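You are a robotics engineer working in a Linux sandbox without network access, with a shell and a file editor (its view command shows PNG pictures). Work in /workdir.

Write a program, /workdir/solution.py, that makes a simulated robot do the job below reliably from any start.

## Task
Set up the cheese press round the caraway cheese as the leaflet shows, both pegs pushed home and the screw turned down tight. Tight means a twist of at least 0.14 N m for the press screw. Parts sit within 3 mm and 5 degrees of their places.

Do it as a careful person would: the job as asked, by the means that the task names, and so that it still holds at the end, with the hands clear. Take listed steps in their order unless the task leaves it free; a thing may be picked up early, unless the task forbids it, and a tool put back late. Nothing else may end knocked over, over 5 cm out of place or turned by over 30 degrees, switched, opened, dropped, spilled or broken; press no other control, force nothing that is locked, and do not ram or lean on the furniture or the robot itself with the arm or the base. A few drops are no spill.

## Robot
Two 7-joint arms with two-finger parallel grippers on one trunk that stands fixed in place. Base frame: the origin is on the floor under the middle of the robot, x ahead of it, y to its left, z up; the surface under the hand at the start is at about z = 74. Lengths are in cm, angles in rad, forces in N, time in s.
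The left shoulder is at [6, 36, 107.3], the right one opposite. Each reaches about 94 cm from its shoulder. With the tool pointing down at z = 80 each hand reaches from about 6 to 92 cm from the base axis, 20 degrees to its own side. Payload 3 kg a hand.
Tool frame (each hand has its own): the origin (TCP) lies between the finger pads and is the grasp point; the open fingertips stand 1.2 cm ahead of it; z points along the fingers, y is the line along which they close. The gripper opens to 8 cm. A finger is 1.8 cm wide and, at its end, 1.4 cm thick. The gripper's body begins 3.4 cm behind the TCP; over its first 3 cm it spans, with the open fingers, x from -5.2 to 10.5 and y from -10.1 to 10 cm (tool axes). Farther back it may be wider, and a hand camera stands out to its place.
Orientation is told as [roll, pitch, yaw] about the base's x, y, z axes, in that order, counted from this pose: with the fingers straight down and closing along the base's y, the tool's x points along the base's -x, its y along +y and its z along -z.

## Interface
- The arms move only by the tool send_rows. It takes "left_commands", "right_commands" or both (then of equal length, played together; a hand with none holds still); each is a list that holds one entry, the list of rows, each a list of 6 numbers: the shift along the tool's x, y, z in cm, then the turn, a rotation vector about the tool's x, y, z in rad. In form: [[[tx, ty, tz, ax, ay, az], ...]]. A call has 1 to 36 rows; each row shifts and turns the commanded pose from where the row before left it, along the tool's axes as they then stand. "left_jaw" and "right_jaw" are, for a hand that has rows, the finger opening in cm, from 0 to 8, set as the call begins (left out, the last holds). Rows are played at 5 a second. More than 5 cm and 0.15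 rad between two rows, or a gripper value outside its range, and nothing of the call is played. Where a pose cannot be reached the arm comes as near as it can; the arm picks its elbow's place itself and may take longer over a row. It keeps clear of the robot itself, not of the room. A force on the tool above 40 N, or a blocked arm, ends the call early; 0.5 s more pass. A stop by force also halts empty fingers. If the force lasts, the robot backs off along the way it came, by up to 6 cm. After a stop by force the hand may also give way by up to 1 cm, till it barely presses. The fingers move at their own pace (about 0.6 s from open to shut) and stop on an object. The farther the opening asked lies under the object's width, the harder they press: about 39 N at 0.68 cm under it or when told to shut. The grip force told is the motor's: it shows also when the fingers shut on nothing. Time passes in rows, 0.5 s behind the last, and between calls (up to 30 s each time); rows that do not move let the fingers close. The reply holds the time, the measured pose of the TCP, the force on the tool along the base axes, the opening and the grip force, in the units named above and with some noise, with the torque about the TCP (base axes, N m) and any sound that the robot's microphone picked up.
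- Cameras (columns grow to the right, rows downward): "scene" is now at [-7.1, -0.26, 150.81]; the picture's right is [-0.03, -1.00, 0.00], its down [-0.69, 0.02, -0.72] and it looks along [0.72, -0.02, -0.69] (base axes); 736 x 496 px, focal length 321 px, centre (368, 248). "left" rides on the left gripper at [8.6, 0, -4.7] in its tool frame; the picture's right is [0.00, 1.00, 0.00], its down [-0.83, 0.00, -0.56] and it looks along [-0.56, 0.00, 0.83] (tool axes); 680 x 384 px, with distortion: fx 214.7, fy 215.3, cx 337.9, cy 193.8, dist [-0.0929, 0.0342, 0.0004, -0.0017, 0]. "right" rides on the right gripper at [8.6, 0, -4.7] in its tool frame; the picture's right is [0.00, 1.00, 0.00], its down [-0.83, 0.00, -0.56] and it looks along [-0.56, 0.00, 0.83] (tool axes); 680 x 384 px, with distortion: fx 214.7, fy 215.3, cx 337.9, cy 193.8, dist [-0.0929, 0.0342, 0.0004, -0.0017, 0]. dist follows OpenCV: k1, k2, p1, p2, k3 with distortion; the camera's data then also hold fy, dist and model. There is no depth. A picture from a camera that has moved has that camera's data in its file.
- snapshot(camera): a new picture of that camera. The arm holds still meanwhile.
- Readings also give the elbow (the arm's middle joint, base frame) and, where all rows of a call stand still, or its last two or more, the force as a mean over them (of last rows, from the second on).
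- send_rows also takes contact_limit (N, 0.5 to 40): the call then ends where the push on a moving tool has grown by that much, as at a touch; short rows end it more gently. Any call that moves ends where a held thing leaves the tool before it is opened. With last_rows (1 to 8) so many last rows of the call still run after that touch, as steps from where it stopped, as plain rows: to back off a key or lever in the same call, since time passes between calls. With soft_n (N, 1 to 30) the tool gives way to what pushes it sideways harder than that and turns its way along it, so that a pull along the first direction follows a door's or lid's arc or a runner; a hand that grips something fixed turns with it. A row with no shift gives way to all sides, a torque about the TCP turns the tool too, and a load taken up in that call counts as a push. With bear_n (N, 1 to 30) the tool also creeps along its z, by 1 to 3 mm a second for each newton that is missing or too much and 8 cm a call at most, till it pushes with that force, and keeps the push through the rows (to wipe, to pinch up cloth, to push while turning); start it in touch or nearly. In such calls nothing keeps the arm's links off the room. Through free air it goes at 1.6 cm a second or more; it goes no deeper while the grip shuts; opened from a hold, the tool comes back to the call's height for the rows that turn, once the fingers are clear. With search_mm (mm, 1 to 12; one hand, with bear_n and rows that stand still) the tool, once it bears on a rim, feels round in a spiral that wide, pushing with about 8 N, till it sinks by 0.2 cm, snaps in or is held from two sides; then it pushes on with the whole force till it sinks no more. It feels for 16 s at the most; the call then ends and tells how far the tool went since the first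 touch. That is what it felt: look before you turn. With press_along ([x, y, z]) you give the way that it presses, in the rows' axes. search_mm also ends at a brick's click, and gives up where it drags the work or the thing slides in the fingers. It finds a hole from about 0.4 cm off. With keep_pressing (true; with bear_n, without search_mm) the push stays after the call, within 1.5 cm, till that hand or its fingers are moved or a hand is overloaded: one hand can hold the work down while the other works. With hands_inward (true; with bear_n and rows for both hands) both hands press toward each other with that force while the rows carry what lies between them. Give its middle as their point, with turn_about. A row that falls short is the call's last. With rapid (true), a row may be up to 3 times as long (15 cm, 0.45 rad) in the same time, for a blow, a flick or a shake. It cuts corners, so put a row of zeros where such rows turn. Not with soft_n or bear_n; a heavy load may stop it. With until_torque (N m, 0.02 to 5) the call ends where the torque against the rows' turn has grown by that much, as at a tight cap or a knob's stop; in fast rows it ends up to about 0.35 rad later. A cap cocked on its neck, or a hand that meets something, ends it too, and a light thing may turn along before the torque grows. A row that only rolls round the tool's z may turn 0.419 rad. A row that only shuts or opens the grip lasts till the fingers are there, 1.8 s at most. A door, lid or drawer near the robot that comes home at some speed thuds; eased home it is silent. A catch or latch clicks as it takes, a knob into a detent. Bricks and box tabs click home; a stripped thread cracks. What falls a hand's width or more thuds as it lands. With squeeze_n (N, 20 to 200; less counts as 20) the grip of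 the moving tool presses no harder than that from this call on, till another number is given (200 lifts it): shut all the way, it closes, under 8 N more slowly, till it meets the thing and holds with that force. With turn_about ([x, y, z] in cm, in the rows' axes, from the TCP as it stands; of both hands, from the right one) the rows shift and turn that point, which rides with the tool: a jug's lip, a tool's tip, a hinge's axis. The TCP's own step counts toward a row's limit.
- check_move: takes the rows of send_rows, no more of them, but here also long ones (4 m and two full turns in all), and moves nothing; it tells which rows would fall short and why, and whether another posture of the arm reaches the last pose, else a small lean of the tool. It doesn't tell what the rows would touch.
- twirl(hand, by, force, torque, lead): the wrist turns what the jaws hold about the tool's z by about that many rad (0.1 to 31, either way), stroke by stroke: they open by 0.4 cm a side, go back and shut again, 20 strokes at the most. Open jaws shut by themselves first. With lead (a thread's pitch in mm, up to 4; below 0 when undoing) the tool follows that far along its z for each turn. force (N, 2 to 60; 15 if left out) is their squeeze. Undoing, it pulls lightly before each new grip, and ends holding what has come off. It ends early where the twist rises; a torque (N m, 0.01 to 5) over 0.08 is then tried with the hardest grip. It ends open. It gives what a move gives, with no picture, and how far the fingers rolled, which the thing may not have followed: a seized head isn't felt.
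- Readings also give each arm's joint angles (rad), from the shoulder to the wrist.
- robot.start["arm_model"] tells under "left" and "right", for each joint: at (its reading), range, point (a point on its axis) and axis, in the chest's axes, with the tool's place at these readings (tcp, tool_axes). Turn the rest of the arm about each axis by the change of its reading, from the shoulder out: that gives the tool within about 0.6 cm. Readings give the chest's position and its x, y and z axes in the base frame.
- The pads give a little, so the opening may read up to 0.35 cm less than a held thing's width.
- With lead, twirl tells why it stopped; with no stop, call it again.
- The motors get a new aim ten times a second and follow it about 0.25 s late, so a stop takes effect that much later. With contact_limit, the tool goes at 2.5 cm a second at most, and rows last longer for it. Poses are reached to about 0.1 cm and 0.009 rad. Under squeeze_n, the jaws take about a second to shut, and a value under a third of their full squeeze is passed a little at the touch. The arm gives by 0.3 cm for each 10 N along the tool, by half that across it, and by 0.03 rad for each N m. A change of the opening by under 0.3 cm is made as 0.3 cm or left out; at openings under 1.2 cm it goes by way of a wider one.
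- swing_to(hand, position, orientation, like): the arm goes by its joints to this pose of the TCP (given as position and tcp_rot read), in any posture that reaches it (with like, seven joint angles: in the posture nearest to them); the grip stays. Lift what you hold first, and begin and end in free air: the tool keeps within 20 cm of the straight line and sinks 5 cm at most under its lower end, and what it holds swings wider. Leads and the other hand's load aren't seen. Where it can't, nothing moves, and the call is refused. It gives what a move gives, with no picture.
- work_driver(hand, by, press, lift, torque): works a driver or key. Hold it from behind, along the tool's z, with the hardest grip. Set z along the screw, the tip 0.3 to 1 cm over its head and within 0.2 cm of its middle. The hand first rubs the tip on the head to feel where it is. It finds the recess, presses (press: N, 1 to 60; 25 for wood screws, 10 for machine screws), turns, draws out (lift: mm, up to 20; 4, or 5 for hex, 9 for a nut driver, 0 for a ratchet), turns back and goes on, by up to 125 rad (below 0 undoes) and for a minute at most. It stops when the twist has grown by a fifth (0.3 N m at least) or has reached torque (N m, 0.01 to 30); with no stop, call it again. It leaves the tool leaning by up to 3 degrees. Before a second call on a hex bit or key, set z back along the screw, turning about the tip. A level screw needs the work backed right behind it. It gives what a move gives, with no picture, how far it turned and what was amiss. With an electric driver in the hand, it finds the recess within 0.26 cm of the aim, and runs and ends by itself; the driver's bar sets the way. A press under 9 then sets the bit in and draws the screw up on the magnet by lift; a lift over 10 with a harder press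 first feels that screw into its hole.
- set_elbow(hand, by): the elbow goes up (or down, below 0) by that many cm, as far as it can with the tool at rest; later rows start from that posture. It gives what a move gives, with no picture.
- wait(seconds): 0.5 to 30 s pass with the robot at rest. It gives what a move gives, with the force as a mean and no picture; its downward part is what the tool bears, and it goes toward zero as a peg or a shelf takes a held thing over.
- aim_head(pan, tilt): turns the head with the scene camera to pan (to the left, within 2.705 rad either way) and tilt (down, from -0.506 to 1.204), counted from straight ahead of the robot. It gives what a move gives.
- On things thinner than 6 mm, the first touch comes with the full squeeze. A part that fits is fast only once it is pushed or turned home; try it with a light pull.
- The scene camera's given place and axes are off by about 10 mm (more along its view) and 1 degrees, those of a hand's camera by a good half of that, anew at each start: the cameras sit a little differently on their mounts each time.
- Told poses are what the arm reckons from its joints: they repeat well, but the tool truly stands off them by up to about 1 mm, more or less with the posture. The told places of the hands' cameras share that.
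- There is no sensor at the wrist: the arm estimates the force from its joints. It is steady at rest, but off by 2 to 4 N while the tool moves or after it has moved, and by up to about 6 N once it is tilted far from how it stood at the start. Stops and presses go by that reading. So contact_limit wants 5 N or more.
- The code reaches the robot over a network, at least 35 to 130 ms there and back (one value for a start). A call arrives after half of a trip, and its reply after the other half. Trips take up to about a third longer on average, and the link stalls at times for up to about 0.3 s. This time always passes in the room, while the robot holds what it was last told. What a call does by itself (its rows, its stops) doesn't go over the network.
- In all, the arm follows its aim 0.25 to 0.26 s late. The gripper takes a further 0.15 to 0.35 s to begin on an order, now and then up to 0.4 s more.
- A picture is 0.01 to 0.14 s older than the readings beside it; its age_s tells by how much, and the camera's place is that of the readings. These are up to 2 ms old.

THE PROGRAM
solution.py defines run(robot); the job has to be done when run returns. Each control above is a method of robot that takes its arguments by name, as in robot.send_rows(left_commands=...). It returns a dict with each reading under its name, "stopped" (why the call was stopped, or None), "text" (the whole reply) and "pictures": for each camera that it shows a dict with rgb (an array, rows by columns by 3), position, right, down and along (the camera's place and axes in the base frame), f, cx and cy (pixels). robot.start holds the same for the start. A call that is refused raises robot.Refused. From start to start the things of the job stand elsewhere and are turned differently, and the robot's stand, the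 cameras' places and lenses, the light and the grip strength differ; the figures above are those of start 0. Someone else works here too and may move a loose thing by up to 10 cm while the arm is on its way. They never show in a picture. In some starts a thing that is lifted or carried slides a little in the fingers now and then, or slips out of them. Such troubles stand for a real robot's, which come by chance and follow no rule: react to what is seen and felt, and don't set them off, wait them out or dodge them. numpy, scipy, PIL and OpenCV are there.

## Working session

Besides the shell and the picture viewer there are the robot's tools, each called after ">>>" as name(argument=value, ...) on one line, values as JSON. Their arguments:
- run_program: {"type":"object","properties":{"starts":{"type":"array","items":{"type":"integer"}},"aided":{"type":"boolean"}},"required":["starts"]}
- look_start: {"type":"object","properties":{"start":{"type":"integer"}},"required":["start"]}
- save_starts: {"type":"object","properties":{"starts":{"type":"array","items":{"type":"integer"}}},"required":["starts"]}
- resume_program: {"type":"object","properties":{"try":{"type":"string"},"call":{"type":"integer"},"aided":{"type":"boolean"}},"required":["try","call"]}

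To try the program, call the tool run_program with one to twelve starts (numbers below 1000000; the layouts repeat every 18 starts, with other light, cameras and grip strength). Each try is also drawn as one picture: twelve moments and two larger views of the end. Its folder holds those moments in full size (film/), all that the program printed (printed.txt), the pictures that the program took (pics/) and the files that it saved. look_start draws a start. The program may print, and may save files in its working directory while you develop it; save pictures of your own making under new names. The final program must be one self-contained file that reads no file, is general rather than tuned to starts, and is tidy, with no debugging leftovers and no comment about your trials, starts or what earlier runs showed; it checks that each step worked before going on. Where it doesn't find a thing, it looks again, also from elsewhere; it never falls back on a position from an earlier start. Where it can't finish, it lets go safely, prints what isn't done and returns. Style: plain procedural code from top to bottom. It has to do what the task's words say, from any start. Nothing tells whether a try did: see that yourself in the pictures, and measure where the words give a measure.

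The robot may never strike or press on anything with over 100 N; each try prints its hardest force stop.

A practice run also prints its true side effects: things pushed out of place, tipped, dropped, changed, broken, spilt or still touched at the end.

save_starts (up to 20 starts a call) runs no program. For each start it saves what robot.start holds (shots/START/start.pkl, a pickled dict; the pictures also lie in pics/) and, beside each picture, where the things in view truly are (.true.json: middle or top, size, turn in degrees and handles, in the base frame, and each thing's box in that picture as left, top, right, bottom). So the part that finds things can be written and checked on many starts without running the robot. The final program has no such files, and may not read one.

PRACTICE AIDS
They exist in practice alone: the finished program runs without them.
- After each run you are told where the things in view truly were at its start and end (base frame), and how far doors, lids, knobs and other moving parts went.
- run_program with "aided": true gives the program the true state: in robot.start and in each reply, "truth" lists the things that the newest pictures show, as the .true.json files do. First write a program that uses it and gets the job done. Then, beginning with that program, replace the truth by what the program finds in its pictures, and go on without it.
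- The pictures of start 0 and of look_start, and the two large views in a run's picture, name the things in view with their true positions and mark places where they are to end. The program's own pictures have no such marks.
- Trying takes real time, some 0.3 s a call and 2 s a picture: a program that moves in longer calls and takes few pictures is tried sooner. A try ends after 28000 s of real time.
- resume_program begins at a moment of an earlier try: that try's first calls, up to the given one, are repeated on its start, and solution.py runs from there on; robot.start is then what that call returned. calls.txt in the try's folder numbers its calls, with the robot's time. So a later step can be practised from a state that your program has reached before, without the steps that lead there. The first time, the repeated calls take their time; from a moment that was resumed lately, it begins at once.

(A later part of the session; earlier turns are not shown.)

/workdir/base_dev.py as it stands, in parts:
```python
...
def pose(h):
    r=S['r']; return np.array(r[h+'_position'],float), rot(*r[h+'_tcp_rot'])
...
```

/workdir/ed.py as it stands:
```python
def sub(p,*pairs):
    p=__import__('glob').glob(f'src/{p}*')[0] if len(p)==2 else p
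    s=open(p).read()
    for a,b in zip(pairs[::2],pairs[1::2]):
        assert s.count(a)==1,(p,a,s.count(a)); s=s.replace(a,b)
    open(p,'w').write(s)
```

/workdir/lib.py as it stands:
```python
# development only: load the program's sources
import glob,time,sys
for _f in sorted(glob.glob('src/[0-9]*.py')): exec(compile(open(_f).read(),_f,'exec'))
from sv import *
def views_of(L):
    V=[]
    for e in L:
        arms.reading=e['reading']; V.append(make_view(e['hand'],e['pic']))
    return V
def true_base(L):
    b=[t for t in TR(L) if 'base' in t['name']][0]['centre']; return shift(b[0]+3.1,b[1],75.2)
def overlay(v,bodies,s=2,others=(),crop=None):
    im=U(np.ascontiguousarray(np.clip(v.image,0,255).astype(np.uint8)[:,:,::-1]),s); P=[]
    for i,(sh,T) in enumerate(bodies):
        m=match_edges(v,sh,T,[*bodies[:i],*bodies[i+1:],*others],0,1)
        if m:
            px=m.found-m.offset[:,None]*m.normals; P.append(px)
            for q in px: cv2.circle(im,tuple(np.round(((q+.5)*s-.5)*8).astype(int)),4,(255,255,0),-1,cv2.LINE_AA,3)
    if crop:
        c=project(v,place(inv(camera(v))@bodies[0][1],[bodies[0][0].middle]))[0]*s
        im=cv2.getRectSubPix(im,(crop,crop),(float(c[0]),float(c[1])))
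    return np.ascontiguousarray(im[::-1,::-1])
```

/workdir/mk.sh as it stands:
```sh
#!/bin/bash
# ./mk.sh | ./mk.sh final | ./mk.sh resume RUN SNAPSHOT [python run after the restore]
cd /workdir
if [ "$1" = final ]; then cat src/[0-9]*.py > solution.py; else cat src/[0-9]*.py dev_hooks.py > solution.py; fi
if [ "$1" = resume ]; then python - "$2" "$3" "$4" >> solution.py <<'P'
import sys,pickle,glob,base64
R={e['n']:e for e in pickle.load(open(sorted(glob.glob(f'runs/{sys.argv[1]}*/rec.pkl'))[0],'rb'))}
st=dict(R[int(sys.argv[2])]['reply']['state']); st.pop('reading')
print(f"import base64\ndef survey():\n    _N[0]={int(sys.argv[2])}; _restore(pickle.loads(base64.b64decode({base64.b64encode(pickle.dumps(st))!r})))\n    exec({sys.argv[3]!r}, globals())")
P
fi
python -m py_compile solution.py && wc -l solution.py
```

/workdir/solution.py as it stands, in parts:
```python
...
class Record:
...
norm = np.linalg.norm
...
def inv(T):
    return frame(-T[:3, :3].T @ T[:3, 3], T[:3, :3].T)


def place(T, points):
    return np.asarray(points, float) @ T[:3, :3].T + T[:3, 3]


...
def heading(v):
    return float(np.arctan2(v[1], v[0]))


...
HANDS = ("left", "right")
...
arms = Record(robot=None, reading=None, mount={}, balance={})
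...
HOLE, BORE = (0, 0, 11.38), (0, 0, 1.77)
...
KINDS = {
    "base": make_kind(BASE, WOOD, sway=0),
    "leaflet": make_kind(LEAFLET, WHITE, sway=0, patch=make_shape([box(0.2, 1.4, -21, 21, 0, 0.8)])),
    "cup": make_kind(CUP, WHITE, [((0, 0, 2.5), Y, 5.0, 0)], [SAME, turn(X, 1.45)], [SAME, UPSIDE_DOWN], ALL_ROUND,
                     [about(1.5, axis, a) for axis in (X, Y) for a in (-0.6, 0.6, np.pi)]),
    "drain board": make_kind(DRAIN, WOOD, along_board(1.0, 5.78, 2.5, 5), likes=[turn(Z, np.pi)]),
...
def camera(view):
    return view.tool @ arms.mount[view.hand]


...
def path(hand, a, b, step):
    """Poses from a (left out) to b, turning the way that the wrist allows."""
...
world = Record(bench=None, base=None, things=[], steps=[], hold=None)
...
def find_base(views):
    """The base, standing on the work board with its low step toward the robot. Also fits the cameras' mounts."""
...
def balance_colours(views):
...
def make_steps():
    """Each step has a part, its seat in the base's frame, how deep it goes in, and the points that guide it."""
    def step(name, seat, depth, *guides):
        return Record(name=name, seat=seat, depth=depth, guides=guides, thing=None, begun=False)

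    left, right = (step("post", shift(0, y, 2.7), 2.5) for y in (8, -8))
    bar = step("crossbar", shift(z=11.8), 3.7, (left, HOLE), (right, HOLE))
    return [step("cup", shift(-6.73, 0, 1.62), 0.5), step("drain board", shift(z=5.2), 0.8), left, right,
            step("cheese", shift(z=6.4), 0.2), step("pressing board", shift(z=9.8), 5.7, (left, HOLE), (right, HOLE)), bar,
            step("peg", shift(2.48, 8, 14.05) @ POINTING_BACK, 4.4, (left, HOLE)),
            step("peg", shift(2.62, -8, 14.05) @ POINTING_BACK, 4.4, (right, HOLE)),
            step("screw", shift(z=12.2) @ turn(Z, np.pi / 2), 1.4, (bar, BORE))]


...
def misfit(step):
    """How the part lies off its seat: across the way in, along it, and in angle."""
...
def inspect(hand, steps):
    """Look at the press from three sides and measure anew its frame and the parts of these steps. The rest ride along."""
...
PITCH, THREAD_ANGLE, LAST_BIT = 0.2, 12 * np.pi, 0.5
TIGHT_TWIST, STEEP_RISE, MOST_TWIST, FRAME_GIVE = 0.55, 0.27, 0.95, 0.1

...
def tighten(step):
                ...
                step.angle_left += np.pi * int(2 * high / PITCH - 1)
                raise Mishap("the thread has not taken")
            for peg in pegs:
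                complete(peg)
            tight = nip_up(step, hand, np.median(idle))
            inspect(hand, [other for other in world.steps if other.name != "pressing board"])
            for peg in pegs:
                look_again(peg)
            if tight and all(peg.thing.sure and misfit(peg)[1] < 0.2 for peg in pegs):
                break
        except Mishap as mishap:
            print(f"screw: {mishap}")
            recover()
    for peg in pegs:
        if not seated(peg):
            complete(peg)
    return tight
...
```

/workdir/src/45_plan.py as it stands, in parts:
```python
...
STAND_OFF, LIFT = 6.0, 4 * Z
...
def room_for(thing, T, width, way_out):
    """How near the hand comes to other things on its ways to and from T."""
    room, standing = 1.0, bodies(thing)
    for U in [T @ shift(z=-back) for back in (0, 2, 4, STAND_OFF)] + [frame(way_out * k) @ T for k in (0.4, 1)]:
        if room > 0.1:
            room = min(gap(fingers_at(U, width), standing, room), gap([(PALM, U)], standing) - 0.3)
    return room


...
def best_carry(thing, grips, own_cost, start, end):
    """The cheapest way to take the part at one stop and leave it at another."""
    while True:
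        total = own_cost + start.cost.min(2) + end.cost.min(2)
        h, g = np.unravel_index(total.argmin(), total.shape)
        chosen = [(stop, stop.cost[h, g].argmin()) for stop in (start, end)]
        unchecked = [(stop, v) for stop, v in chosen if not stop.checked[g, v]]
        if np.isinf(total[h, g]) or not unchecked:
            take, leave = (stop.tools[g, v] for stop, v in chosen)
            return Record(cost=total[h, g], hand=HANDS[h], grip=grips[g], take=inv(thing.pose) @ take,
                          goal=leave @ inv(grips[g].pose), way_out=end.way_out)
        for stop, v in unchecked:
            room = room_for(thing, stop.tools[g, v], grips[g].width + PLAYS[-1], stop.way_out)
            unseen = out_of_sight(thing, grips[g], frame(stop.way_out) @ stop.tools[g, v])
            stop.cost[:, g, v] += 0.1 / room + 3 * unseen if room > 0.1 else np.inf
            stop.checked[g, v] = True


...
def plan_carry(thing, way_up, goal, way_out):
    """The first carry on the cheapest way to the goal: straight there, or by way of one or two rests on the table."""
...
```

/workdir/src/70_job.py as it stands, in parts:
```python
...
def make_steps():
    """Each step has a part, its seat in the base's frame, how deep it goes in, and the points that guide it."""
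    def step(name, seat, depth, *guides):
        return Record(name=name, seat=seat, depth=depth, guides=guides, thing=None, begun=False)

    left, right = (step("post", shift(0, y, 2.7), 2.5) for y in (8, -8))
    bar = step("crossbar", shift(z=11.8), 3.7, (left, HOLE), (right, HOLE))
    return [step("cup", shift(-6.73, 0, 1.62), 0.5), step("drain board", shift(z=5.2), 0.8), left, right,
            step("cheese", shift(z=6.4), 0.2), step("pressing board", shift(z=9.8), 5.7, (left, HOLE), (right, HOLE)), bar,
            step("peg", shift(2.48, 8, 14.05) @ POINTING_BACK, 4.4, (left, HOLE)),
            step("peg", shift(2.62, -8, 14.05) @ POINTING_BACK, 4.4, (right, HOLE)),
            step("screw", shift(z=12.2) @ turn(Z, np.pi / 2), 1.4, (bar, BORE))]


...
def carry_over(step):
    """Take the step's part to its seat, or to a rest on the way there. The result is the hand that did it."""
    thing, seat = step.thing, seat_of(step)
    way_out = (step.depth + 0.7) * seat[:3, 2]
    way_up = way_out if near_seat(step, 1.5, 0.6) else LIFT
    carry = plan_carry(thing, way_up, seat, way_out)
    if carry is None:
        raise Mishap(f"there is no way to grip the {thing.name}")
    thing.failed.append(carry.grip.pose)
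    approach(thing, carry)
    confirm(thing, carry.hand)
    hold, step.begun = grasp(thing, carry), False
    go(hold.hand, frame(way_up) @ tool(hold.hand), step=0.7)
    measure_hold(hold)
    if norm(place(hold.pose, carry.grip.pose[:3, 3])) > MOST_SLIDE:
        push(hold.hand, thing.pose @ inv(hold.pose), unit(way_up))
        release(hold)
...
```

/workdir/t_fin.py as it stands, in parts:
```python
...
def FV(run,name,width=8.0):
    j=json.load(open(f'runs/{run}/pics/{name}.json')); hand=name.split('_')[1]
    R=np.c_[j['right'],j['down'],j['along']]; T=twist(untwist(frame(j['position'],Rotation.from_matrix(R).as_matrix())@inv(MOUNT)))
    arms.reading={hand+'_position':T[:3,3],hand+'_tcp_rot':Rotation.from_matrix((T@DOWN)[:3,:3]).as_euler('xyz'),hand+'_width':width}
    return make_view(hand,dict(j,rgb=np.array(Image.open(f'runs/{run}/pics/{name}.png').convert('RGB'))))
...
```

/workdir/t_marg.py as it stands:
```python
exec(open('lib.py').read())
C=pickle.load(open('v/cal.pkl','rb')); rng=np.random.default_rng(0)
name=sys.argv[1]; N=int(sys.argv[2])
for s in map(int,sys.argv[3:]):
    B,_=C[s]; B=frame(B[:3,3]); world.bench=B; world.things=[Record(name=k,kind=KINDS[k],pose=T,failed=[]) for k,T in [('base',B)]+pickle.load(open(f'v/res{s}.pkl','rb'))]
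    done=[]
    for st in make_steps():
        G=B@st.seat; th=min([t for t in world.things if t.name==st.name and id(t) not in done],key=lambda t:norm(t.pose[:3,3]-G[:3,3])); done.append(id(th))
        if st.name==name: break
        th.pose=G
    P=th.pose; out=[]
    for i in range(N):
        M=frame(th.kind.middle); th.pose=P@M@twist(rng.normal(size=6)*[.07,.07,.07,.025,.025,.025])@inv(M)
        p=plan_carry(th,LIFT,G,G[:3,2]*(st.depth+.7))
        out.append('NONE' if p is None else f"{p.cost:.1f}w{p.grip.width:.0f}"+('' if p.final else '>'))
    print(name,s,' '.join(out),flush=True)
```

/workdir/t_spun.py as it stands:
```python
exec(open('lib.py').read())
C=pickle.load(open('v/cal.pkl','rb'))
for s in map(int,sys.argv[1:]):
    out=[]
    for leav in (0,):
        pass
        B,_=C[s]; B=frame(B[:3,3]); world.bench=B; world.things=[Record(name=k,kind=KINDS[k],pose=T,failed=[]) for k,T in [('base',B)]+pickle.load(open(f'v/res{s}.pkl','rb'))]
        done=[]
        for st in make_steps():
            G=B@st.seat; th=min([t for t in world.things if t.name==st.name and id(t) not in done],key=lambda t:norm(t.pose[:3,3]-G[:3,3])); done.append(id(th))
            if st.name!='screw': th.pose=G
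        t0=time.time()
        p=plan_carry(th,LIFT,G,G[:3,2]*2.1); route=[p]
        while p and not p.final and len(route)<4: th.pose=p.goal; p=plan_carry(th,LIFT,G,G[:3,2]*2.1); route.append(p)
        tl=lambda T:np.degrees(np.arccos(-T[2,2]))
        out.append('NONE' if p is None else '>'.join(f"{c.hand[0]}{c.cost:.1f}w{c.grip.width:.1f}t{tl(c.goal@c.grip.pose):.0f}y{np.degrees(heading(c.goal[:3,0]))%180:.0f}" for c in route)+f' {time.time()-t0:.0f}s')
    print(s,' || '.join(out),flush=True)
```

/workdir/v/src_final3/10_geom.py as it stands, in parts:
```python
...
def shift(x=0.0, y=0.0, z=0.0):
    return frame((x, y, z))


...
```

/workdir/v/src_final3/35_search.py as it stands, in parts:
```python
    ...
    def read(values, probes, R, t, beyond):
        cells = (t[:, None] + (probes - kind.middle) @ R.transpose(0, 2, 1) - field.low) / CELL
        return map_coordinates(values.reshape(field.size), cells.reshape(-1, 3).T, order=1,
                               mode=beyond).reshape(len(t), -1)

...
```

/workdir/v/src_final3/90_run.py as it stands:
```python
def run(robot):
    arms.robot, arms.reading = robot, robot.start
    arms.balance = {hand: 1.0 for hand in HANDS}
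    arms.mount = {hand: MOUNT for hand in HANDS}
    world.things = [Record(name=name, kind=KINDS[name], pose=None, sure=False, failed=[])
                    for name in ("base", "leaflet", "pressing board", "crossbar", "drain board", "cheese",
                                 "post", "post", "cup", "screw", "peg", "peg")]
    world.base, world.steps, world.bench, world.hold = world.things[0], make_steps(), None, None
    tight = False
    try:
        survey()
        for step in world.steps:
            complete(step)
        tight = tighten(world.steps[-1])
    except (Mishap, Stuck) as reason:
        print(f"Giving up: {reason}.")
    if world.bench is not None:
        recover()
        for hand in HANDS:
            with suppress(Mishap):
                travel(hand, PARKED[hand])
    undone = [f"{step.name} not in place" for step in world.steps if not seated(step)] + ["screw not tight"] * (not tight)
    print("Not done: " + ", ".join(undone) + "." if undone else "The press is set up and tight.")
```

```bash
cd /workdir && export OMP_NUM_THREADS=1 OPENBLAS_NUM_THREADS=1; cp -r src v/src_final4; python - <<'E'
from ed import sub
import glob
def where(t): return [f[4:6] for f in glob.glob('src/[0-9]*.py') if t in open(f).read()][0]
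def S(old,new): sub(where(old),old,new)
S('''        if room > 0.1:
            room = min(''','''        if room > thing.least_room:
            room = min(''')
S('stop.cost[:, g, v] += 0.1 / room + 3 * unseen if room > 0.1 else np.inf','stop.cost[:, g, v] += 0.1 / max(room, 0.05) + 3 * unseen if room > thing.least_room else np.inf')
S('''    carry = plan_carry(thing, way_up, seat, way_out)
    if carry is None:
''','''    carry = plan_carry(thing, way_up, seat, way_out)
    if carry is None:
        thing.least_room = max(thing.least_room - 0.05, -0.05)
''')
S('pose=None, sure=False, failed=[])','pose=None, sure=False, failed=[], least_room=0.1)')
S('shift(2.48, 8, 14.05)','shift(2.41, 8, 14.05)')
E
sed -i 's/failed=\[\])/failed=[],least_room=0.1)/' t_marg.py t_fin.py t_spun.py
python - <<'E'
s=open('/workdir/t_marg.py').read()
s=s.replace("        out.append('NONE' if p is None else","""        k=0
        while p is None and k<3: k+=1; th.least_room=0.1-0.05*k; p=plan_carry(th,LIFT,G,G[:3,2]*(st.depth+.7))
        th.least_room=0.1
        out.append('NONE' if p is None else '*'*k+""")
open('/workdir/t_marg.py','w').write(s)
E
(timeout 570 python t_marg.py screw 18 15 > v/a.txt & timeout 570 python t_marg.py cup 5 1 2 4 8 9 10 14 > v/b.txt; wait); cat v/a.txt v/b.txt
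```

```text
screw 15 3.8w1> 3.4w1> 3.6w1> 3.4w1> 3.6w1> *4.0w1> 3.9w1> *4.1w1> 3.4w1> 3.4w1> *4.3w1> 3.5w1> **4.9w1> 3.2w1> 3.8w1> 3.5w1> *4.4w1> *4.9w1>
cup 1 0.8w5 0.8w5 0.8w5 0.8w5 0.8w5
cup 2 0.9w5 0.9w5 0.9w5 0.9w5 0.9w5
cup 4 1.0w5 1.0w5 1.0w5 1.0w5 1.0w5
cup 8 0.7w5 0.7w5 0.7w5 0.7w5 0.8w5
cup 9 0.8w5 0.8w5 0.8w5 0.8w5 0.8w5
cup 10 1.0w5 1.1w5 1.0w5 1.0w5 1.1w5
cup 14 0.7w5 0.7w5 0.7w5 0.7w5 0.7w5
```

```bash
cd /workdir && sed -i 's/shift(2.41, 8, 14.05)/shift(2.43, 8, 14.05)/' src/*.py && python - <<'E'
from ed import sub
import glob
def where(t): return [f[4:6] for f in glob.glob('src/[0-9]*.py') if t in open(f).read()][0]
def S(old,new): sub(where(old),old,new)
S('thing.least_room = max(thing.least_room - 0.05, -0.05)','thing.least_room = max(thing.least_room - 0.05, -0.05)  # next time the fingers may pass closer to other things')
E
./mk.sh final && awk 'length>125' solution.py | wc -l && grep -cE "open\(|truth|pickle|base64" solution.py; cp solution.py v/final_5.py; md5sum solution.py; diff v/final_4.py solution.py
```

```text
1582 solution.py
0
0
d0b1eb5bd85374984dcea836a5249d91  solution.py
815c815
<         if room > 0.1:
---
>         if room > thing.least_room:
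839c839
<             stop.cost[:, g, v] += 0.1 / room + 3 * unseen if room > 0.1 else np.inf
---
>             stop.cost[:, g, v] += 0.1 / max(room, 0.05) + 3 * unseen if room > thing.least_room else np.inf
1222c1222
<             step("peg", shift(2.48, 8, 14.05) @ POINTING_BACK, 4.4, (left, HOLE)),
---
>             step("peg", shift(2.43, 8, 14.05) @ POINTING_BACK, 4.4, (left, HOLE)),
1357a1358
>         thing.least_room = max(thing.least_room - 0.05, -0.05)  # next time the fingers may pass closer to other things
1563c1564
<     world.things = [Record(name=name, kind=KINDS[name], pose=None, sure=False, failed=[])
---
>     world.things = [Record(name=name, kind=KINDS[name], pose=None, sure=False, failed=[], least_room=0.1)
```

>>> run_program(starts=[160,161,163,164,165,166])

```text
start 160: the program ran to its end; ended at 832 s after 444 calls; force stops 0; side effects: none; picture: runs/060_start160/film.png
truly, at the start (base frame, cm): whey cup middle [70.0, -23.0, 76.7], turned -90.0 degrees; drain board middle [61.4, 29.5, 76.6], turned -90.0 degrees; press post middle [78.0, -10.5, 81.7], turned -90.0 degrees; press post middle [78.0, -17.0, 81.7], turned -90.0 degrees; caraway cheese middle [70.0, -13.0, 76.9], turned -90.0 degrees; pressing board middle [78.5, 29.5, 76.6], turned -90.0 degrees; press crossbar middle [71.0, 29.5, 76.9], turned -90.0 degrees; press peg middle [60.5, -11.0, 76.8], turned -90.0 degrees; press peg middle [60.5, -18.0, 76.8], turned -90.0 degrees; press screw middle [76.0, -29.7, 76.1], turned 35.0 degrees; cheese press base middle [66.9, 6.0, 78.2], turned -90.0 degrees; dark work board middle [69.0, 6.0, 75.9], turned -90.0 degrees; cheese press leaflet middle [95.8, 5.0, 87.3], turned -93.0 degrees
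truly, at the end (base frame, cm): whey cup middle [63.3, 6.1, 78.3], turned 173.0 degrees; drain board middle [68.9, 6.0, 81.0], turned -90.0 degrees; press post middle [70.1, 13.9, 84.3], turned -90.0 degrees; press post middle [69.9, -2.1, 84.3], turned -91.0 degrees; caraway cheese middle [70.0, 6.0, 83.3], turned -90.0 degrees; pressing board middle [70.0, 6.0, 85.6], turned -91.0 degrees; press crossbar middle [70.0, 5.9, 87.9], turned -91.0 degrees; press peg middle [69.4, 13.8, 89.2], turned -88.0 degrees; press peg middle [69.4, -2.2, 89.2], turned -90.0 degrees; press screw middle [70.0, 5.9, 88.8], turned 87.0 degrees
screw: turned down with a twist of 0.58 N m
The press is set up and tight.

start 161: the program ran to its end; ended at 863 s after 482 calls; force stops 0; side effects: none; picture: runs/060_start161/film.png
truly, at the start (base frame, cm): whey cup middle [70.3, -26.8, 75.5], turned -160.0 degrees; drain board middle [56.4, 34.5, 76.6], turned -90.0 degrees; press post middle [73.0, -5.5, 81.7], turned -90.0 degrees; press post middle [73.0, -12.0, 81.7], turned -90.0 degrees; caraway cheese middle [65.0, -8.0, 76.9], turned -90.0 degrees; pressing board middle [73.5, 34.5, 76.6], turned -90.0 degrees; press crossbar middle [66.0, 34.5, 76.9], turned -90.0 degrees; press peg middle [55.5, -6.0, 76.8], turned -90.0 degrees; press peg middle [55.5, -13.0, 76.8], turned -90.0 degrees; press screw middle [73.0, -19.0, 77.8], turned 0.0 degrees; cheese press base middle [61.9, 11.0, 78.2], turned -90.0 degrees; dark work board middle [64.0, 11.0, 75.9], turned -90.0 degrees
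truly, at the end (base frame, cm): whey cup middle [58.3, 11.1, 78.3], turned 113.0 degrees; drain board middle [64.0, 11.0, 81.0], turned -90.0 degrees; press post middle [65.1, 18.9, 84.3], turned -90.0 degrees; press post middle [64.9, 2.9, 84.3], turned -91.0 degrees; caraway cheese middle [65.1, 11.0, 83.3], turned -91.0 degrees; pressing board middle [65.0, 11.0, 85.6], turned -91.0 degrees; press crossbar middle [65.0, 11.0, 87.9], turned -91.0 degrees; press peg middle [64.7, 19.0, 89.2], turned -91.0 degrees; press peg middle [64.4, 3.0, 89.2], turned -90.0 degrees; press screw middle [65.0, 11.0, 88.8], turned 89.0 degrees; cheese press base middle [61.9, 11.0, 78.2], turned -90.0 degrees
truly, parts that move: hall light switch turns from 0 (shut) to 14 (open) degrees: 14 at the start, 14 to 14 on the way, 14 at the end
screw: turned down with a twist of 0.62 N m
screw: turned down with a twist of 0.59 N m
The press is set up and tight.

start 163: the program ran to its end; ended at 776 s after 422 calls; force stops 0; side effects: none; picture: runs/060_start163/film.png
truly, at the start (base frame, cm): whey cup middle [74.1, -35.4, 76.2], turned 100.0 degrees; drain board middle [61.4, 24.5, 76.6], turned -90.0 degrees; press post middle [78.0, -15.5, 81.7], turned -90.0 degrees; press post middle [78.0, -22.0, 81.7], turned -90.0 degrees; caraway cheese middle [70.0, -18.0, 76.9], turned -90.0 degrees; pressing board middle [78.5, 24.5, 76.6], turned -90.0 degrees; press crossbar middle [71.0, 24.5, 76.9], turned -90.0 degrees; press peg middle [60.5, -16.0, 76.8], turned -90.0 degrees; press peg middle [60.5, -23.0, 76.8], turned -90.0 degrees; press screw middle [78.0, -29.0, 77.8], turned 0.0 degrees; cheese press base middle [66.9, 1.0, 78.2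], turned -90.0 degrees; dark work board middle [69.0, 1.0, 75.9], turned -90.0 degrees
truly, at the end (base frame, cm): whey cup middle [63.3, 1.1, 78.3], turned -176.0 degrees; drain board middle [69.0, 1.0, 81.0], turned -90.0 degrees; press post middle [70.1, 8.9, 84.3], turned -90.0 degrees; press post middle [69.9, -7.0, 84.3], turned -90.0 degrees; caraway cheese middle [69.9, 0.9, 83.3], turned -90.0 degrees; pressing board middle [70.0, 1.0, 85.6], turned -91.0 degrees; press crossbar middle [70.0, 1.0, 87.9], turned -91.0 degrees; press peg middle [69.5, 8.9, 89.2], turned -91.0 degrees; press peg middle [69.4, -7.0, 89.2], turned -91.0 degrees; press screw middle [70.0, 1.0, 88.8], turned 90.0 degrees
drain board: the left hand was stopped: stopped in row 6 (left hand): the held thing left the tool; the commanded pose is now the measured one
screw: turned down with a twist of 0.69 N m
The press is set up and tight.

start 164: the program ran to its end; ended at 975 s after 523 calls; force stops 0; side effects: none; picture: runs/060_start164/film.png
truly, at the start (base frame, cm): whey cup middle [73.3, -25.8, 76.1], turned -7.0 degrees; drain board middle [61.4, 34.5, 76.6], turned -90.0 degrees; press post middle [78.0, -5.5, 81.7], turned -90.0 degrees; press post middle [78.0, -12.0, 81.7], turned -90.0 degrees; caraway cheese middle [70.0, -8.0, 76.9], turned -90.0 degrees; pressing board middle [78.5, 34.5, 76.6], turned -90.0 degrees; press crossbar middle [71.0, 34.5, 76.9], turned -90.0 degrees; press peg middle [60.5, -6.0, 76.8], turned -90.0 degrees; press peg middle [60.5, -13.0, 76.8], turned -90.0 degrees; press screw middle [80.7, -17.2, 77.8], turned 137.0 degrees; cheese press base middle [66.9, 11.0, 78.2], turned -90.0 degrees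; dark work board middle [69.0, 11.0, 75.9], turned -90.0 degrees
truly, at the end (base frame, cm): whey cup middle [63.4, 11.0, 78.3], turned 61.0 degrees; drain board middle [68.9, 11.0, 81.0], turned -90.0 degrees; press post middle [70.1, 18.9, 84.3], turned -91.0 degrees; press post middle [69.9, 2.9, 84.3], turned -91.0 degrees; caraway cheese middle [70.0, 11.0, 83.3], turned -90.0 degrees; pressing board middle [70.0, 10.9, 85.6], turned -91.0 degrees; press crossbar middle [70.0, 10.9, 87.9], turned -91.0 degrees; press peg middle [69.6, 18.9, 89.2], turned -93.0 degrees; press peg middle [69.3, 2.9, 89.2], turned -91.0 degrees; press screw middle [70.0, 10.9, 88.8], turned -91.0 degrees
truly, parts that move: hall light switch turns from 0 (shut) to 14 (open) degrees: 14 at the start, 14 to 14 on the way, 14 at the end
screw: turned down with a twist of 0.56 N m
screw: turned down with a twist of 0.61 N m
The press is set up and tight.

start 165: the program ran to its end; ended at 816 s after 431 calls; force stops 0; side effects: none; picture: runs/060_start165/film.png
truly, at the start (base frame, cm): whey cup middle [65.0, -18.0, 76.7], turned -90.0 degrees; drain board middle [56.4, 34.5, 76.6], turned -90.0 degrees; press post middle [73.0, -5.5, 81.7], turned -90.0 degrees; press post middle [73.0, -12.0, 81.7], turned -90.0 degrees; caraway cheese middle [65.0, -8.0, 76.9], turned -90.0 degrees; pressing board middle [73.5, 34.5, 76.6], turned -90.0 degrees; press crossbar middle [66.0, 34.5, 76.9], turned -90.0 degrees; press peg middle [55.5, -6.0, 76.8], turned -90.0 degrees; press peg middle [55.5, -13.0, 76.8], turned -90.0 degrees; press screw middle [75.0, -24.5, 76.4], turned -3.0 degrees; cheese press base middle [61.9, 11.0, 78.2],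 turned -90.0 degrees; dark work board middle [64.0, 11.0, 75.9], turned -90.0 degrees
truly, at the end (base frame, cm): whey cup middle [58.3, 11.0, 78.3], turned -147.0 degrees; drain board middle [63.9, 11.0, 81.0], turned -90.0 degrees; press post middle [65.1, 18.9, 84.3], turned -91.0 degrees; press post middle [64.9, 2.9, 84.3], turned -90.0 degrees; caraway cheese middle [65.0, 11.0, 83.3], turned -91.0 degrees; pressing board middle [65.0, 10.9, 85.6], turned -91.0 degrees; press crossbar middle [65.0, 10.8, 87.9], turned -91.0 degrees; press peg middle [64.7, 18.9, 89.2], turned -91.0 degrees; press peg middle [64.3, 2.9, 89.2], turned -93.0 degrees; press screw middle [65.0, 10.8, 88.8], turned 90.0 degrees; cheese press base middle [61.9, 11.0, 78.2], turned -90.0 degrees
truly, parts that move: work kitchen light switch turns from 0 (shut) to 14 (open) degrees: 14 at the start, 14 to 14 on the way, 14 at the end; hall light switch turns from 0 (shut) to 14 (open) degrees: 14 at the start, 14 to 14 on the way, 14 at the end
screw: turned down with a twist of 0.67 N m
The press is set up and tight.

start 166: the program ran to its end; ended at 998 s after 502 calls; force stops 0; side effects: none; picture: runs/060_start166/film.png
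truly, at the start (base frame, cm): whey cup middle [79.7, -28.1, 75.5], turned 123.0 degrees; drain board middle [66.4, 34.5, 76.6], turned -90.0 degrees; press post middle [83.0, -5.5, 81.7], turned -90.0 degrees; press post middle [83.0, -12.0, 81.7], turned -90.0 degrees; caraway cheese middle [75.0, -8.0, 76.9], turned -90.0 degrees; pressing board middle [83.5, 34.5, 76.6], turned -90.0 degrees; press crossbar middle [76.0, 34.5, 76.9], turned -90.0 degrees; press peg middle [65.5, -6.0, 76.8], turned -90.0 degrees; press peg middle [65.5, -13.0, 76.8], turned -90.0 degrees; press screw middle [76.2, -21.4, 76.5], turned -86.0 degrees; cheese press base middle [71.9, 11.0, 78.2], turned -90.0 degrees; dark work board middle [74.0, 11.0, 75.9], turned -90.0 degrees
truly, at the end (base frame, cm): whey cup middle [68.4, 11.1, 78.3], turned 64.0 degrees; drain board middle [73.9, 11.0, 81.0], turned -91.0 degrees; press post middle [75.0, 19.0, 84.3], turned -91.0 degrees; press post middle [74.9, 2.9, 84.3], turned -90.0 degrees; caraway cheese middle [75.0, 10.9, 83.3], turned -89.0 degrees; pressing board middle [74.9, 11.0, 85.6], turned -90.0 degrees; press crossbar middle [75.0, 10.9, 87.9], turned -91.0 degrees; press peg middle [74.2, 18.9, 89.2], turned -90.0 degrees; press peg middle [74.4, 2.9, 89.2], turned -90.0 degrees; press screw middle [75.0, 10.9, 88.8], turned 89.0 degrees
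post: the left hand was stopped: stopped in row 6 (left hand): the held thing left the tool; the commanded pose is now the measured one
screw: turned down with a twist of 0.59 N m
The press is set up and tight.
```

```bash
cd /workdir && export OMP_NUM_THREADS=1 OPENBLAS_NUM_THREADS=1; md5sum solution.py v/final_5.py
cat > t_pegend.py <<'E'
exec(open('t_fin.py').read())
TR_={'054_start144':(-.3,-.5),'054_start145':(-.4,-.7),'054_start146':(-.6,-.6),'054_start147':(-.3,-.6),'054_start148':(-.5,-.7),'054_start149':(-.5,-.7),
'055_start150':(-.4,-.6),'055_start152':(-.4,-.7),'055_start154':(-.5,-.4),'059_start169':(-.3,-.5),'059_start156':(-.2,-.6),'059_start157':(-.5,-.6),
'060_start160':(-.6,-.6),'060_start161':(-.3,-.6),'060_start163':(-.5,-.6),'060_start164':(-.4,-.7),'060_start165':(-.3,-.7),'060_start166':(-.8,-.6)}
for run in list(TR_)[int(sys.argv[1])::2]:
    world.things=[Record(name=n,kind=KINDS[n],pose=None,sure=False,failed=[],least_room=.1) for n in ("base","leaflet","pressing board","crossbar","drain board","cheese","post","post","cup","screw","peg","peg")]
    world.base,world.steps=world.things[0],make_steps(); arms.balance={h:1.0 for h in HANDS}
    names=[os.path.basename(x)[:-4] for x in sorted(glob.glob(f'runs/{run}/pics/*t.png')) if '000_' not in x]
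    f=f'v/base_{run}.pkl'
    if not os.path.exists(f):
        views=[FV(run,n) for n in names[:16]]
        assert find_base(views[:2]); assert find_base([v for v in views if norm(camera(v)[1,3]-world.bench[1,3])<20])
        balance_colours(views); pickle.dump((arms.mount,arms.balance,world.bench),open(f,'wb'))
    arms.mount,arms.balance,world.bench=pickle.load(open(f,'rb')); world.base.pose=world.bench
    left=list(world.things[2:]); world.steps[-1].seat=world.steps[-1].seat@shift(z=-1.2)
    for s in world.steps:
        s.thing=next(t for t in left if t.name==s.name); left=[t for t in left if t is not s.thing]; s.begun=True; s.thing.pose=world.bench@s.seat
    V=[FV(run,n) for n in names[-3:]]; look=lambda *a,**k:V
    inspect(V[0].hand,[s for s in world.steps if s.name!='pressing board'])
    B=inv(world.base.pose); o=''
    for s,t in zip(world.steps[7:9],TR_[run]):
        x=place(B@s.thing.pose,3*Z)[0]; p=place(B@s.guides[0][0].thing.pose,HOLE)[0]
        o+=f' | true {t:.1f} base {x:.2f} post {x-p:.2f} err {x-t:+.2f}'
    print(run[-3:],o,f'| yaw {np.degrees(heading(world.base.pose[:3,0])-heading(world.bench[:3,0])):.1f}',flush=True)
E
(timeout 570 python t_pegend.py 0 > v/a.txt 2>&1 & timeout 570 python t_pegend.py 1 > v/b.txt 2>&1; wait); cat v/a.txt v/b.txt | sort | cut -c1-140
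```

```text
d0b1eb5bd85374984dcea836a5249d91  solution.py
d0b1eb5bd85374984dcea836a5249d91  v/final_5.py
144  | true -0.3 base -0.43 post -0.44 err -0.13 | true -0.5 base -0.52 post -0.43 err -0.02 | yaw -0.2
145  | true -0.4 base -0.43 post -0.46 err -0.03 | true -0.7 base -0.63 post -0.56 err +0.07 | yaw -0.1
146  | true -0.6 base -0.58 post -0.65 err +0.02 | true -0.6 base -0.50 post -0.47 err +0.10 | yaw -0.3
147  | true -0.3 base -0.45 post -0.47 err -0.15 | true -0.6 base -0.56 post -0.47 err +0.04 | yaw -0.2
148  | true -0.5 base -0.61 post -0.59 err -0.11 | true -0.7 base -0.68 post -0.53 err +0.02 | yaw -0.5
149  | true -0.5 base -0.54 post -0.54 err -0.04 | true -0.7 base -0.64 post -0.55 err +0.06 | yaw -0.1
150  | true -0.4 base -0.48 post -0.49 err -0.08 | true -0.6 base -0.60 post -0.51 err -0.00 | yaw -0.1
152  | true -0.4 base -0.51 post -0.52 err -0.11 | true -0.7 base -0.61 post -0.51 err +0.09 | yaw -0.1
154  | true -0.5 base -0.53 post -0.56 err -0.03 | true -0.4 base -0.39 post -0.31 err +0.01 | yaw -0.2
156  | true -0.2 base -0.30 post -0.37 err -0.10 | true -0.6 base -0.52 post -0.47 err +0.08 | yaw -0.2
157  | true -0.5 base -0.47 post -0.58 err +0.03 | true -0.6 base -0.50 post -0.47 err +0.10 | yaw -0.5
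160  | true -0.6 base -0.66 post -0.67 err -0.06 | true -0.6 base -0.53 post -0.46 err +0.07 | yaw 0.0
161  | true -0.3 base -0.37 post -0.45 err -0.07 | true -0.6 base -0.55 post -0.49 err +0.05 | yaw -0.4
163  | true -0.5 base -0.54 post -0.60 err -0.04 | true -0.6 base -0.55 post -0.50 err +0.05 | yaw -0.1
164  | true -0.4 base -0.39 post -0.44 err +0.01 | true -0.7 base -0.53 post -0.50 err +0.17 | yaw -0.3
165  | true -0.3 base -0.36 post -0.38 err -0.06 | true -0.7 base -0.67 post -0.55 err +0.03 | yaw -0.2
166  | true -0.8 base -0.77 post -0.73 err +0.03 | true -0.6 base -0.51 post -0.43 err +0.09 | yaw -0.2
169  | true -0.3 base -0.36 post -0.41 err -0.06 | true -0.5 base -0.45 post -0.38 err +0.05 | yaw -0.1
```

```bash
cd /workdir && python - <<'E'
from ed import sub
import glob
def where(t): return [f[4:6] for f in glob.glob('src/[0-9]*.py') if t in open(f).read()][0]
def S(old,new): sub(where(old),old,new)
S('shift(2.43, 8, 14.05)','shift(2.46, 8, 14.05)')
S('shift(2.62, -8, 14.05)','shift(2.61, -8, 14.05)')
S('misfit(peg)[1] < 0.2 for peg in pegs','misfit(peg)[1] < MOST_CREEP for peg in pegs')
S('TIGHT_TWIST, STEEP_RISE, MOST_TWIST, FRAME_GIVE = 0.55, 0.27, 0.95, 0.1','TIGHT_TWIST, STEEP_RISE, MOST_TWIST, FRAME_GIVE, MOST_CREEP = 0.55, 0.27, 0.95, 0.1, 0.16')
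E
./mk.sh final && awk 'length>125' solution.py | wc -l && grep -cE "open\(|truth|pickle|base64" solution.py; cp solution.py v/final_6.py; md5sum solution.py; diff v/final_5.py solution.py | grep '^>'
```

```text
1582 solution.py
0
0
bf4bfbad4c22942eb1ca29e1908331c5  solution.py
>             step("peg", shift(2.46, 8, 14.05) @ POINTING_BACK, 4.4, (left, HOLE)),
>             step("peg", shift(2.61, -8, 14.05) @ POINTING_BACK, 4.4, (right, HOLE)),
> TIGHT_TWIST, STEEP_RISE, MOST_TWIST, FRAME_GIVE, MOST_CREEP = 0.55, 0.27, 0.95, 0.1, 0.16
>             if tight and all(peg.thing.sure and misfit(peg)[1] < MOST_CREEP for peg in pegs):
```

>>> run_program(starts=[167,168,170,171,172,173])

```text
start 167: the program ran to its end; ended at 1058 s after 600 calls; force stops 0; side effects: none; picture: runs/061_start167/film.png
truly, at the start (base frame, cm): whey cup middle [75.0, -18.0, 76.7], turned -90.0 degrees; drain board middle [66.4, 34.5, 76.6], turned -90.0 degrees; press post middle [83.0, -5.5, 81.7], turned -90.0 degrees; press post middle [83.0, -12.0, 81.7], turned -90.0 degrees; caraway cheese middle [75.0, -8.0, 76.9], turned -90.0 degrees; pressing board middle [83.5, 34.5, 76.6], turned -90.0 degrees; press crossbar middle [76.0, 34.5, 76.9], turned -90.0 degrees; press peg middle [65.5, -6.0, 76.8], turned -90.0 degrees; press peg middle [65.5, -13.0, 76.8], turned -90.0 degrees; press screw middle [82.9, -31.0, 76.6], turned -77.0 degrees; cheese press base middle [71.9, 11.0, 78.2], turned -90.0 degrees; dark work board middle [74.0, 11.0, 75.9], turned -90.0 degrees
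truly, at the end (base frame, cm): whey cup middle [68.4, 11.1, 78.3], turned -119.0 degrees; drain board middle [74.0, 11.1, 81.0], turned -90.0 degrees; press post middle [75.1, 19.0, 84.3], turned -90.0 degrees; press post middle [74.9, 3.0, 84.3], turned -91.0 degrees; caraway cheese middle [75.1, 11.0, 83.3], turned -90.0 degrees; pressing board middle [75.0, 11.0, 85.6], turned -91.0 degrees; press crossbar middle [75.0, 11.1, 87.9], turned -91.0 degrees; press peg middle [74.5, 19.1, 89.2], turned -88.0 degrees; press peg middle [74.5, 3.0, 89.2], turned -90.0 degrees; press screw middle [75.0, 11.1, 88.8], turned 90.0 degrees
truly, parts that move: work kitchen light switch turns from 0 (shut) to 14 (open) degrees: 14 at the start, 14 to 14 on the way, 14 at the end; hall light switch turns from 0 (shut) to 14 (open) degrees: 14 at the start, 14 to 14 on the way, 14 at the end
peg: the peg does not go in
peg: the peg does not go in
screw: turned down with a twist of 0.60 N m
The press is set up and tight.

start 168: the program ran to its end; ended at 913 s after 458 calls; force stops 0; side effects: none; picture: runs/061_start168/film.png
truly, at the start (base frame, cm): whey cup middle [75.0, -28.0, 76.7], turned -90.0 degrees; drain board middle [66.4, 24.5, 76.6], turned -90.0 degrees; press post middle [83.0, -15.5, 81.7], turned -90.0 degrees; press post middle [83.0, -22.0, 81.7], turned -90.0 degrees; caraway cheese middle [75.0, -18.0, 76.9], turned -90.0 degrees; pressing board middle [83.5, 24.5, 76.6], turned -90.0 degrees; press crossbar middle [76.0, 24.5, 76.9], turned -90.0 degrees; press peg middle [65.5, -16.0, 76.8], turned -90.0 degrees; press peg middle [65.5, -23.0, 76.8], turned -90.0 degrees; press screw middle [85.3, -36.1, 75.3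], turned 55.0 degrees; cheese press base middle [71.9, 1.0, 78.2], turned -90.0 degrees; dark work board middle [74.0, 1.0, 75.9], turned -90.0 degrees
truly, at the end (base frame, cm): whey cup middle [68.2, 1.0, 78.3], turned -132.0 degrees; drain board middle [73.9, 0.9, 81.0], turned -90.0 degrees; press post middle [75.0, 8.9, 84.3], turned -91.0 degrees; press post middle [74.9, -7.1, 84.3], turned -90.0 degrees; caraway cheese middle [75.0, 0.9, 83.3], turned -90.0 degrees; pressing board middle [75.0, 1.0, 85.6], turned -91.0 degrees; press crossbar middle [75.0, 1.0, 87.9], turned -91.0 degrees; press peg middle [74.5, 9.0, 89.2], turned -93.0 degrees; press peg middle [74.4, -7.0, 89.2], turned -92.0 degrees; press screw middle [75.0, 1.0, 88.8], turned 89.0 degrees
screw: turned down with a twist of 0.68 N m
The press is set up and tight.

start 170: the program ran to its end; ended at 793 s after 413 calls; force stops 0; side effects: none; picture: runs/061_start170/film.png
truly, at the start (base frame, cm): whey cup middle [74.1, -33.8, 75.5], turned -73.0 degrees; drain board middle [61.4, 29.5, 76.6], turned -90.0 degrees; press post middle [78.0, -10.5, 81.7], turned -90.0 degrees; press post middle [78.0, -17.0, 81.7], turned -90.0 degrees; caraway cheese middle [70.0, -13.0, 76.9], turned -90.0 degrees; pressing board middle [78.5, 29.5, 76.6], turned -90.0 degrees; press crossbar middle [71.0, 29.5, 76.9], turned -90.0 degrees; press peg middle [60.5, -11.0, 76.8], turned -90.0 degrees; press peg middle [60.5, -18.0, 76.8], turned -90.0 degrees; press screw middle [78.0, -24.0, 77.8], turned 0.0 degrees; cheese press base middle [66.9, 6.0, 78.2], turned -90.0 degrees; dark work board middle [69.0, 6.0, 75.9], turned -90.0 degrees
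truly, at the end (base frame, cm): whey cup middle [63.2, 6.0, 78.3], turned 161.0 degrees; drain board middle [69.0, 5.9, 81.0], turned -90.0 degrees; press post middle [70.1, 13.9, 84.3], turned -91.0 degrees; press post middle [69.9, -2.1, 84.3], turned -90.0 degrees; caraway cheese middle [70.1, 5.9, 83.3], turned -91.0 degrees; pressing board middle [70.0, 5.9, 85.6], turned -91.0 degrees; press crossbar middle [70.0, 5.9, 87.9], turned -91.0 degrees; press peg middle [69.7, 13.9, 89.2], turned -90.0 degrees; press peg middle [69.5, -2.1, 89.2], turned -91.0 degrees; press screw middle [70.0, 5.9, 88.8], turned 89.0 degrees
truly, parts that move: hall light switch turns from 0 (shut) to 14 (open) degrees: 14 at the start, 14 to 14 on the way, 14 at the end
screw: turned down with a twist of 0.60 N m
The press is set up and tight.

start 171: the program ran to its end; ended at 963 s after 512 calls; force stops 0; side effects: none; picture: runs/061_start171/film.png
truly, at the start (base frame, cm): whey cup middle [76.3, -32.8, 75.5], turned 26.0 degrees; drain board middle [61.4, 29.5, 76.6], turned -90.0 degrees; press post middle [78.0, -10.5, 81.7], turned -90.0 degrees; press post middle [78.0, -17.0, 81.7], turned -90.0 degrees; caraway cheese middle [70.0, -13.0, 76.9], turned -90.0 degrees; pressing board middle [78.5, 29.5, 76.6], turned -90.0 degrees; press crossbar middle [71.0, 29.5, 76.9], turned -90.0 degrees; press peg middle [60.5, -11.0, 76.8], turned -90.0 degrees; press peg middle [60.5, -18.0, 76.8], turned -90.0 degrees; press screw middle [80.8, -21.6, 77.8], turned 158.0 degrees; cheese press base middle [66.9, 6.0, 78.2], turned -90.0 degrees; dark work board middle [69.0, 6.0, 75.9], turned -90.0 degrees
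truly, at the end (base frame, cm): whey cup middle [63.3, 6.1, 78.3], turned -46.0 degrees; drain board middle [69.0, 6.1, 81.0], turned -90.0 degrees; press post middle [70.1, 14.0, 84.3], turned -90.0 degrees; press post middle [69.9, -2.1, 84.3], turned -90.0 degrees; caraway cheese middle [70.0, 5.9, 83.3], turned -91.0 degrees; pressing board middle [70.0, 6.0, 85.6], turned -91.0 degrees; press crossbar middle [70.0, 5.9, 87.9], turned -91.0 degrees; press peg middle [69.6, 14.0, 89.2], turned -93.0 degrees; press peg middle [69.4, -2.1, 89.2], turned -92.0 degrees; press screw middle [70.0, 5.9, 88.8], turned -91.0 degrees
screw: turned down with a twist of 0.59 N m
screw: turned down with a twist of 0.68 N m
The press is set up and tight.

start 172: the program ran to its end; ended at 942 s after 489 calls; force stops 0; side effects: none; picture: runs/061_start172/film.png
truly, at the start (base frame, cm): whey cup middle [82.9, -36.4, 75.5], turned 54.0 degrees; drain board middle [66.4, 24.5, 76.6], turned -90.0 degrees; press post middle [83.0, -15.5, 81.7], turned -90.0 degrees; press post middle [83.0, -22.0, 81.7], turned -90.0 degrees; caraway cheese middle [75.0, -18.0, 76.9], turned -90.0 degrees; pressing board middle [83.5, 24.5, 76.6], turned -90.0 degrees; press crossbar middle [76.0, 24.5, 76.9], turned -90.0 degrees; press peg middle [65.5, -16.0, 76.8], turned -90.0 degrees; press peg middle [65.5, -23.0, 76.8], turned -90.0 degrees; press screw middle [74.4, -37.0, 75.3], turned 38.0 degrees; cheese press base middle [71.9, 1.0, 78.2], turned -90.0 degrees; dark work board middle [74.0, 1.0, 75.9], turned -90.0 degrees
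truly, at the end (base frame, cm): whey cup middle [68.2, 1.0, 78.3], turned 109.0 degrees; drain board middle [74.0, 1.0, 81.0], turned -90.0 degrees; press post middle [75.1, 8.9, 84.3], turned -90.0 degrees; press post middle [74.9, -7.1, 84.3], turned -90.0 degrees; caraway cheese middle [75.0, 0.9, 83.3], turned -90.0 degrees; pressing board middle [75.0, 0.8, 85.6], turned -91.0 degrees; press crossbar middle [75.0, 1.0, 87.9], turned -91.0 degrees; press peg middle [74.5, 9.0, 89.2], turned -91.0 degrees; press peg middle [74.4, -7.1, 89.2], turned -92.0 degrees; press screw middle [75.0, 1.0, 88.8], turned 88.0 degrees
post: the right hand was stopped: stopped in row 6 (right hand): the held thing left the tool; the commanded pose is now the measured one
screw: turned down with a twist of 0.60 N m
The press is set up and tight.

start 173: the program ran to its end; ended at 1210 s after 678 calls; force stops 0; side effects: none; picture: runs/061_start173/film.png
truly, at the start (base frame, cm): whey cup middle [65.0, -18.0, 76.7], turned -90.0 degrees; drain board middle [56.4, 34.5, 76.6], turned -90.0 degrees; press post middle [73.0, -5.5, 81.7], turned -90.0 degrees; press post middle [73.0, -12.0, 81.7], turned -90.0 degrees; caraway cheese middle [65.0, -8.0, 76.9], turned -90.0 degrees; pressing board middle [73.5, 34.5, 76.6], turned -90.0 degrees; press crossbar middle [66.0, 34.5, 76.9], turned -90.0 degrees; press peg middle [55.5, -6.0, 76.8], turned -90.0 degrees; press peg middle [55.5, -13.0, 76.8], turned -90.0 degrees; press screw middle [70.7, -28.0, 75.3], turned 95.0 degrees; cheese press base middle [61.9, 11.0, 78.2], turned -90.0 degrees; dark work board middle [64.0, 11.0, 75.9], turned -90.0 degrees
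truly, at the end (base frame, cm): whey cup middle [58.3, 11.0, 78.3], turned -165.0 degrees; drain board middle [64.0, 11.0, 81.0], turned -90.0 degrees; press post middle [65.1, 19.0, 84.3], turned -90.0 degrees; press post middle [64.9, 3.0, 84.3], turned -90.0 degrees; caraway cheese middle [65.1, 11.0, 83.3], turned -90.0 degrees; pressing board middle [65.0, 11.0, 85.6], turned -91.0 degrees; press crossbar middle [65.0, 11.0, 87.9], turned -91.0 degrees; press peg middle [64.6, 19.0, 89.2], turned -90.0 degrees; press peg middle [64.3, 3.0, 89.2], turned -91.0 degrees; press screw middle [65.0, 11.0, 88.8], turned 90.0 degrees; cheese press base middle [61.9, 11.0, 78.2], turned -90.0 degrees
truly, parts that move: hall light switch turns from 0 (shut) to 14 (open) degrees: 14 at the start, 14 to 14 on the way, 14 at the end
cheese: the right hand was stopped: stopped in row 4 (right hand): the held thing left the tool; the commanded pose is now the measured one
screw: turned down with a twist of 0.78 N m
screw: turned down with a twist of 0.64 N m
screw: turned down with a twist of 0.69 N m
screw: turned down with a twist of 0.58 N m
The press is set up and tight.
```

```bash
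cd /workdir; md5sum solution.py
```

```text
bf4bfbad4c22942eb1ca29e1908331c5  solution.py
```

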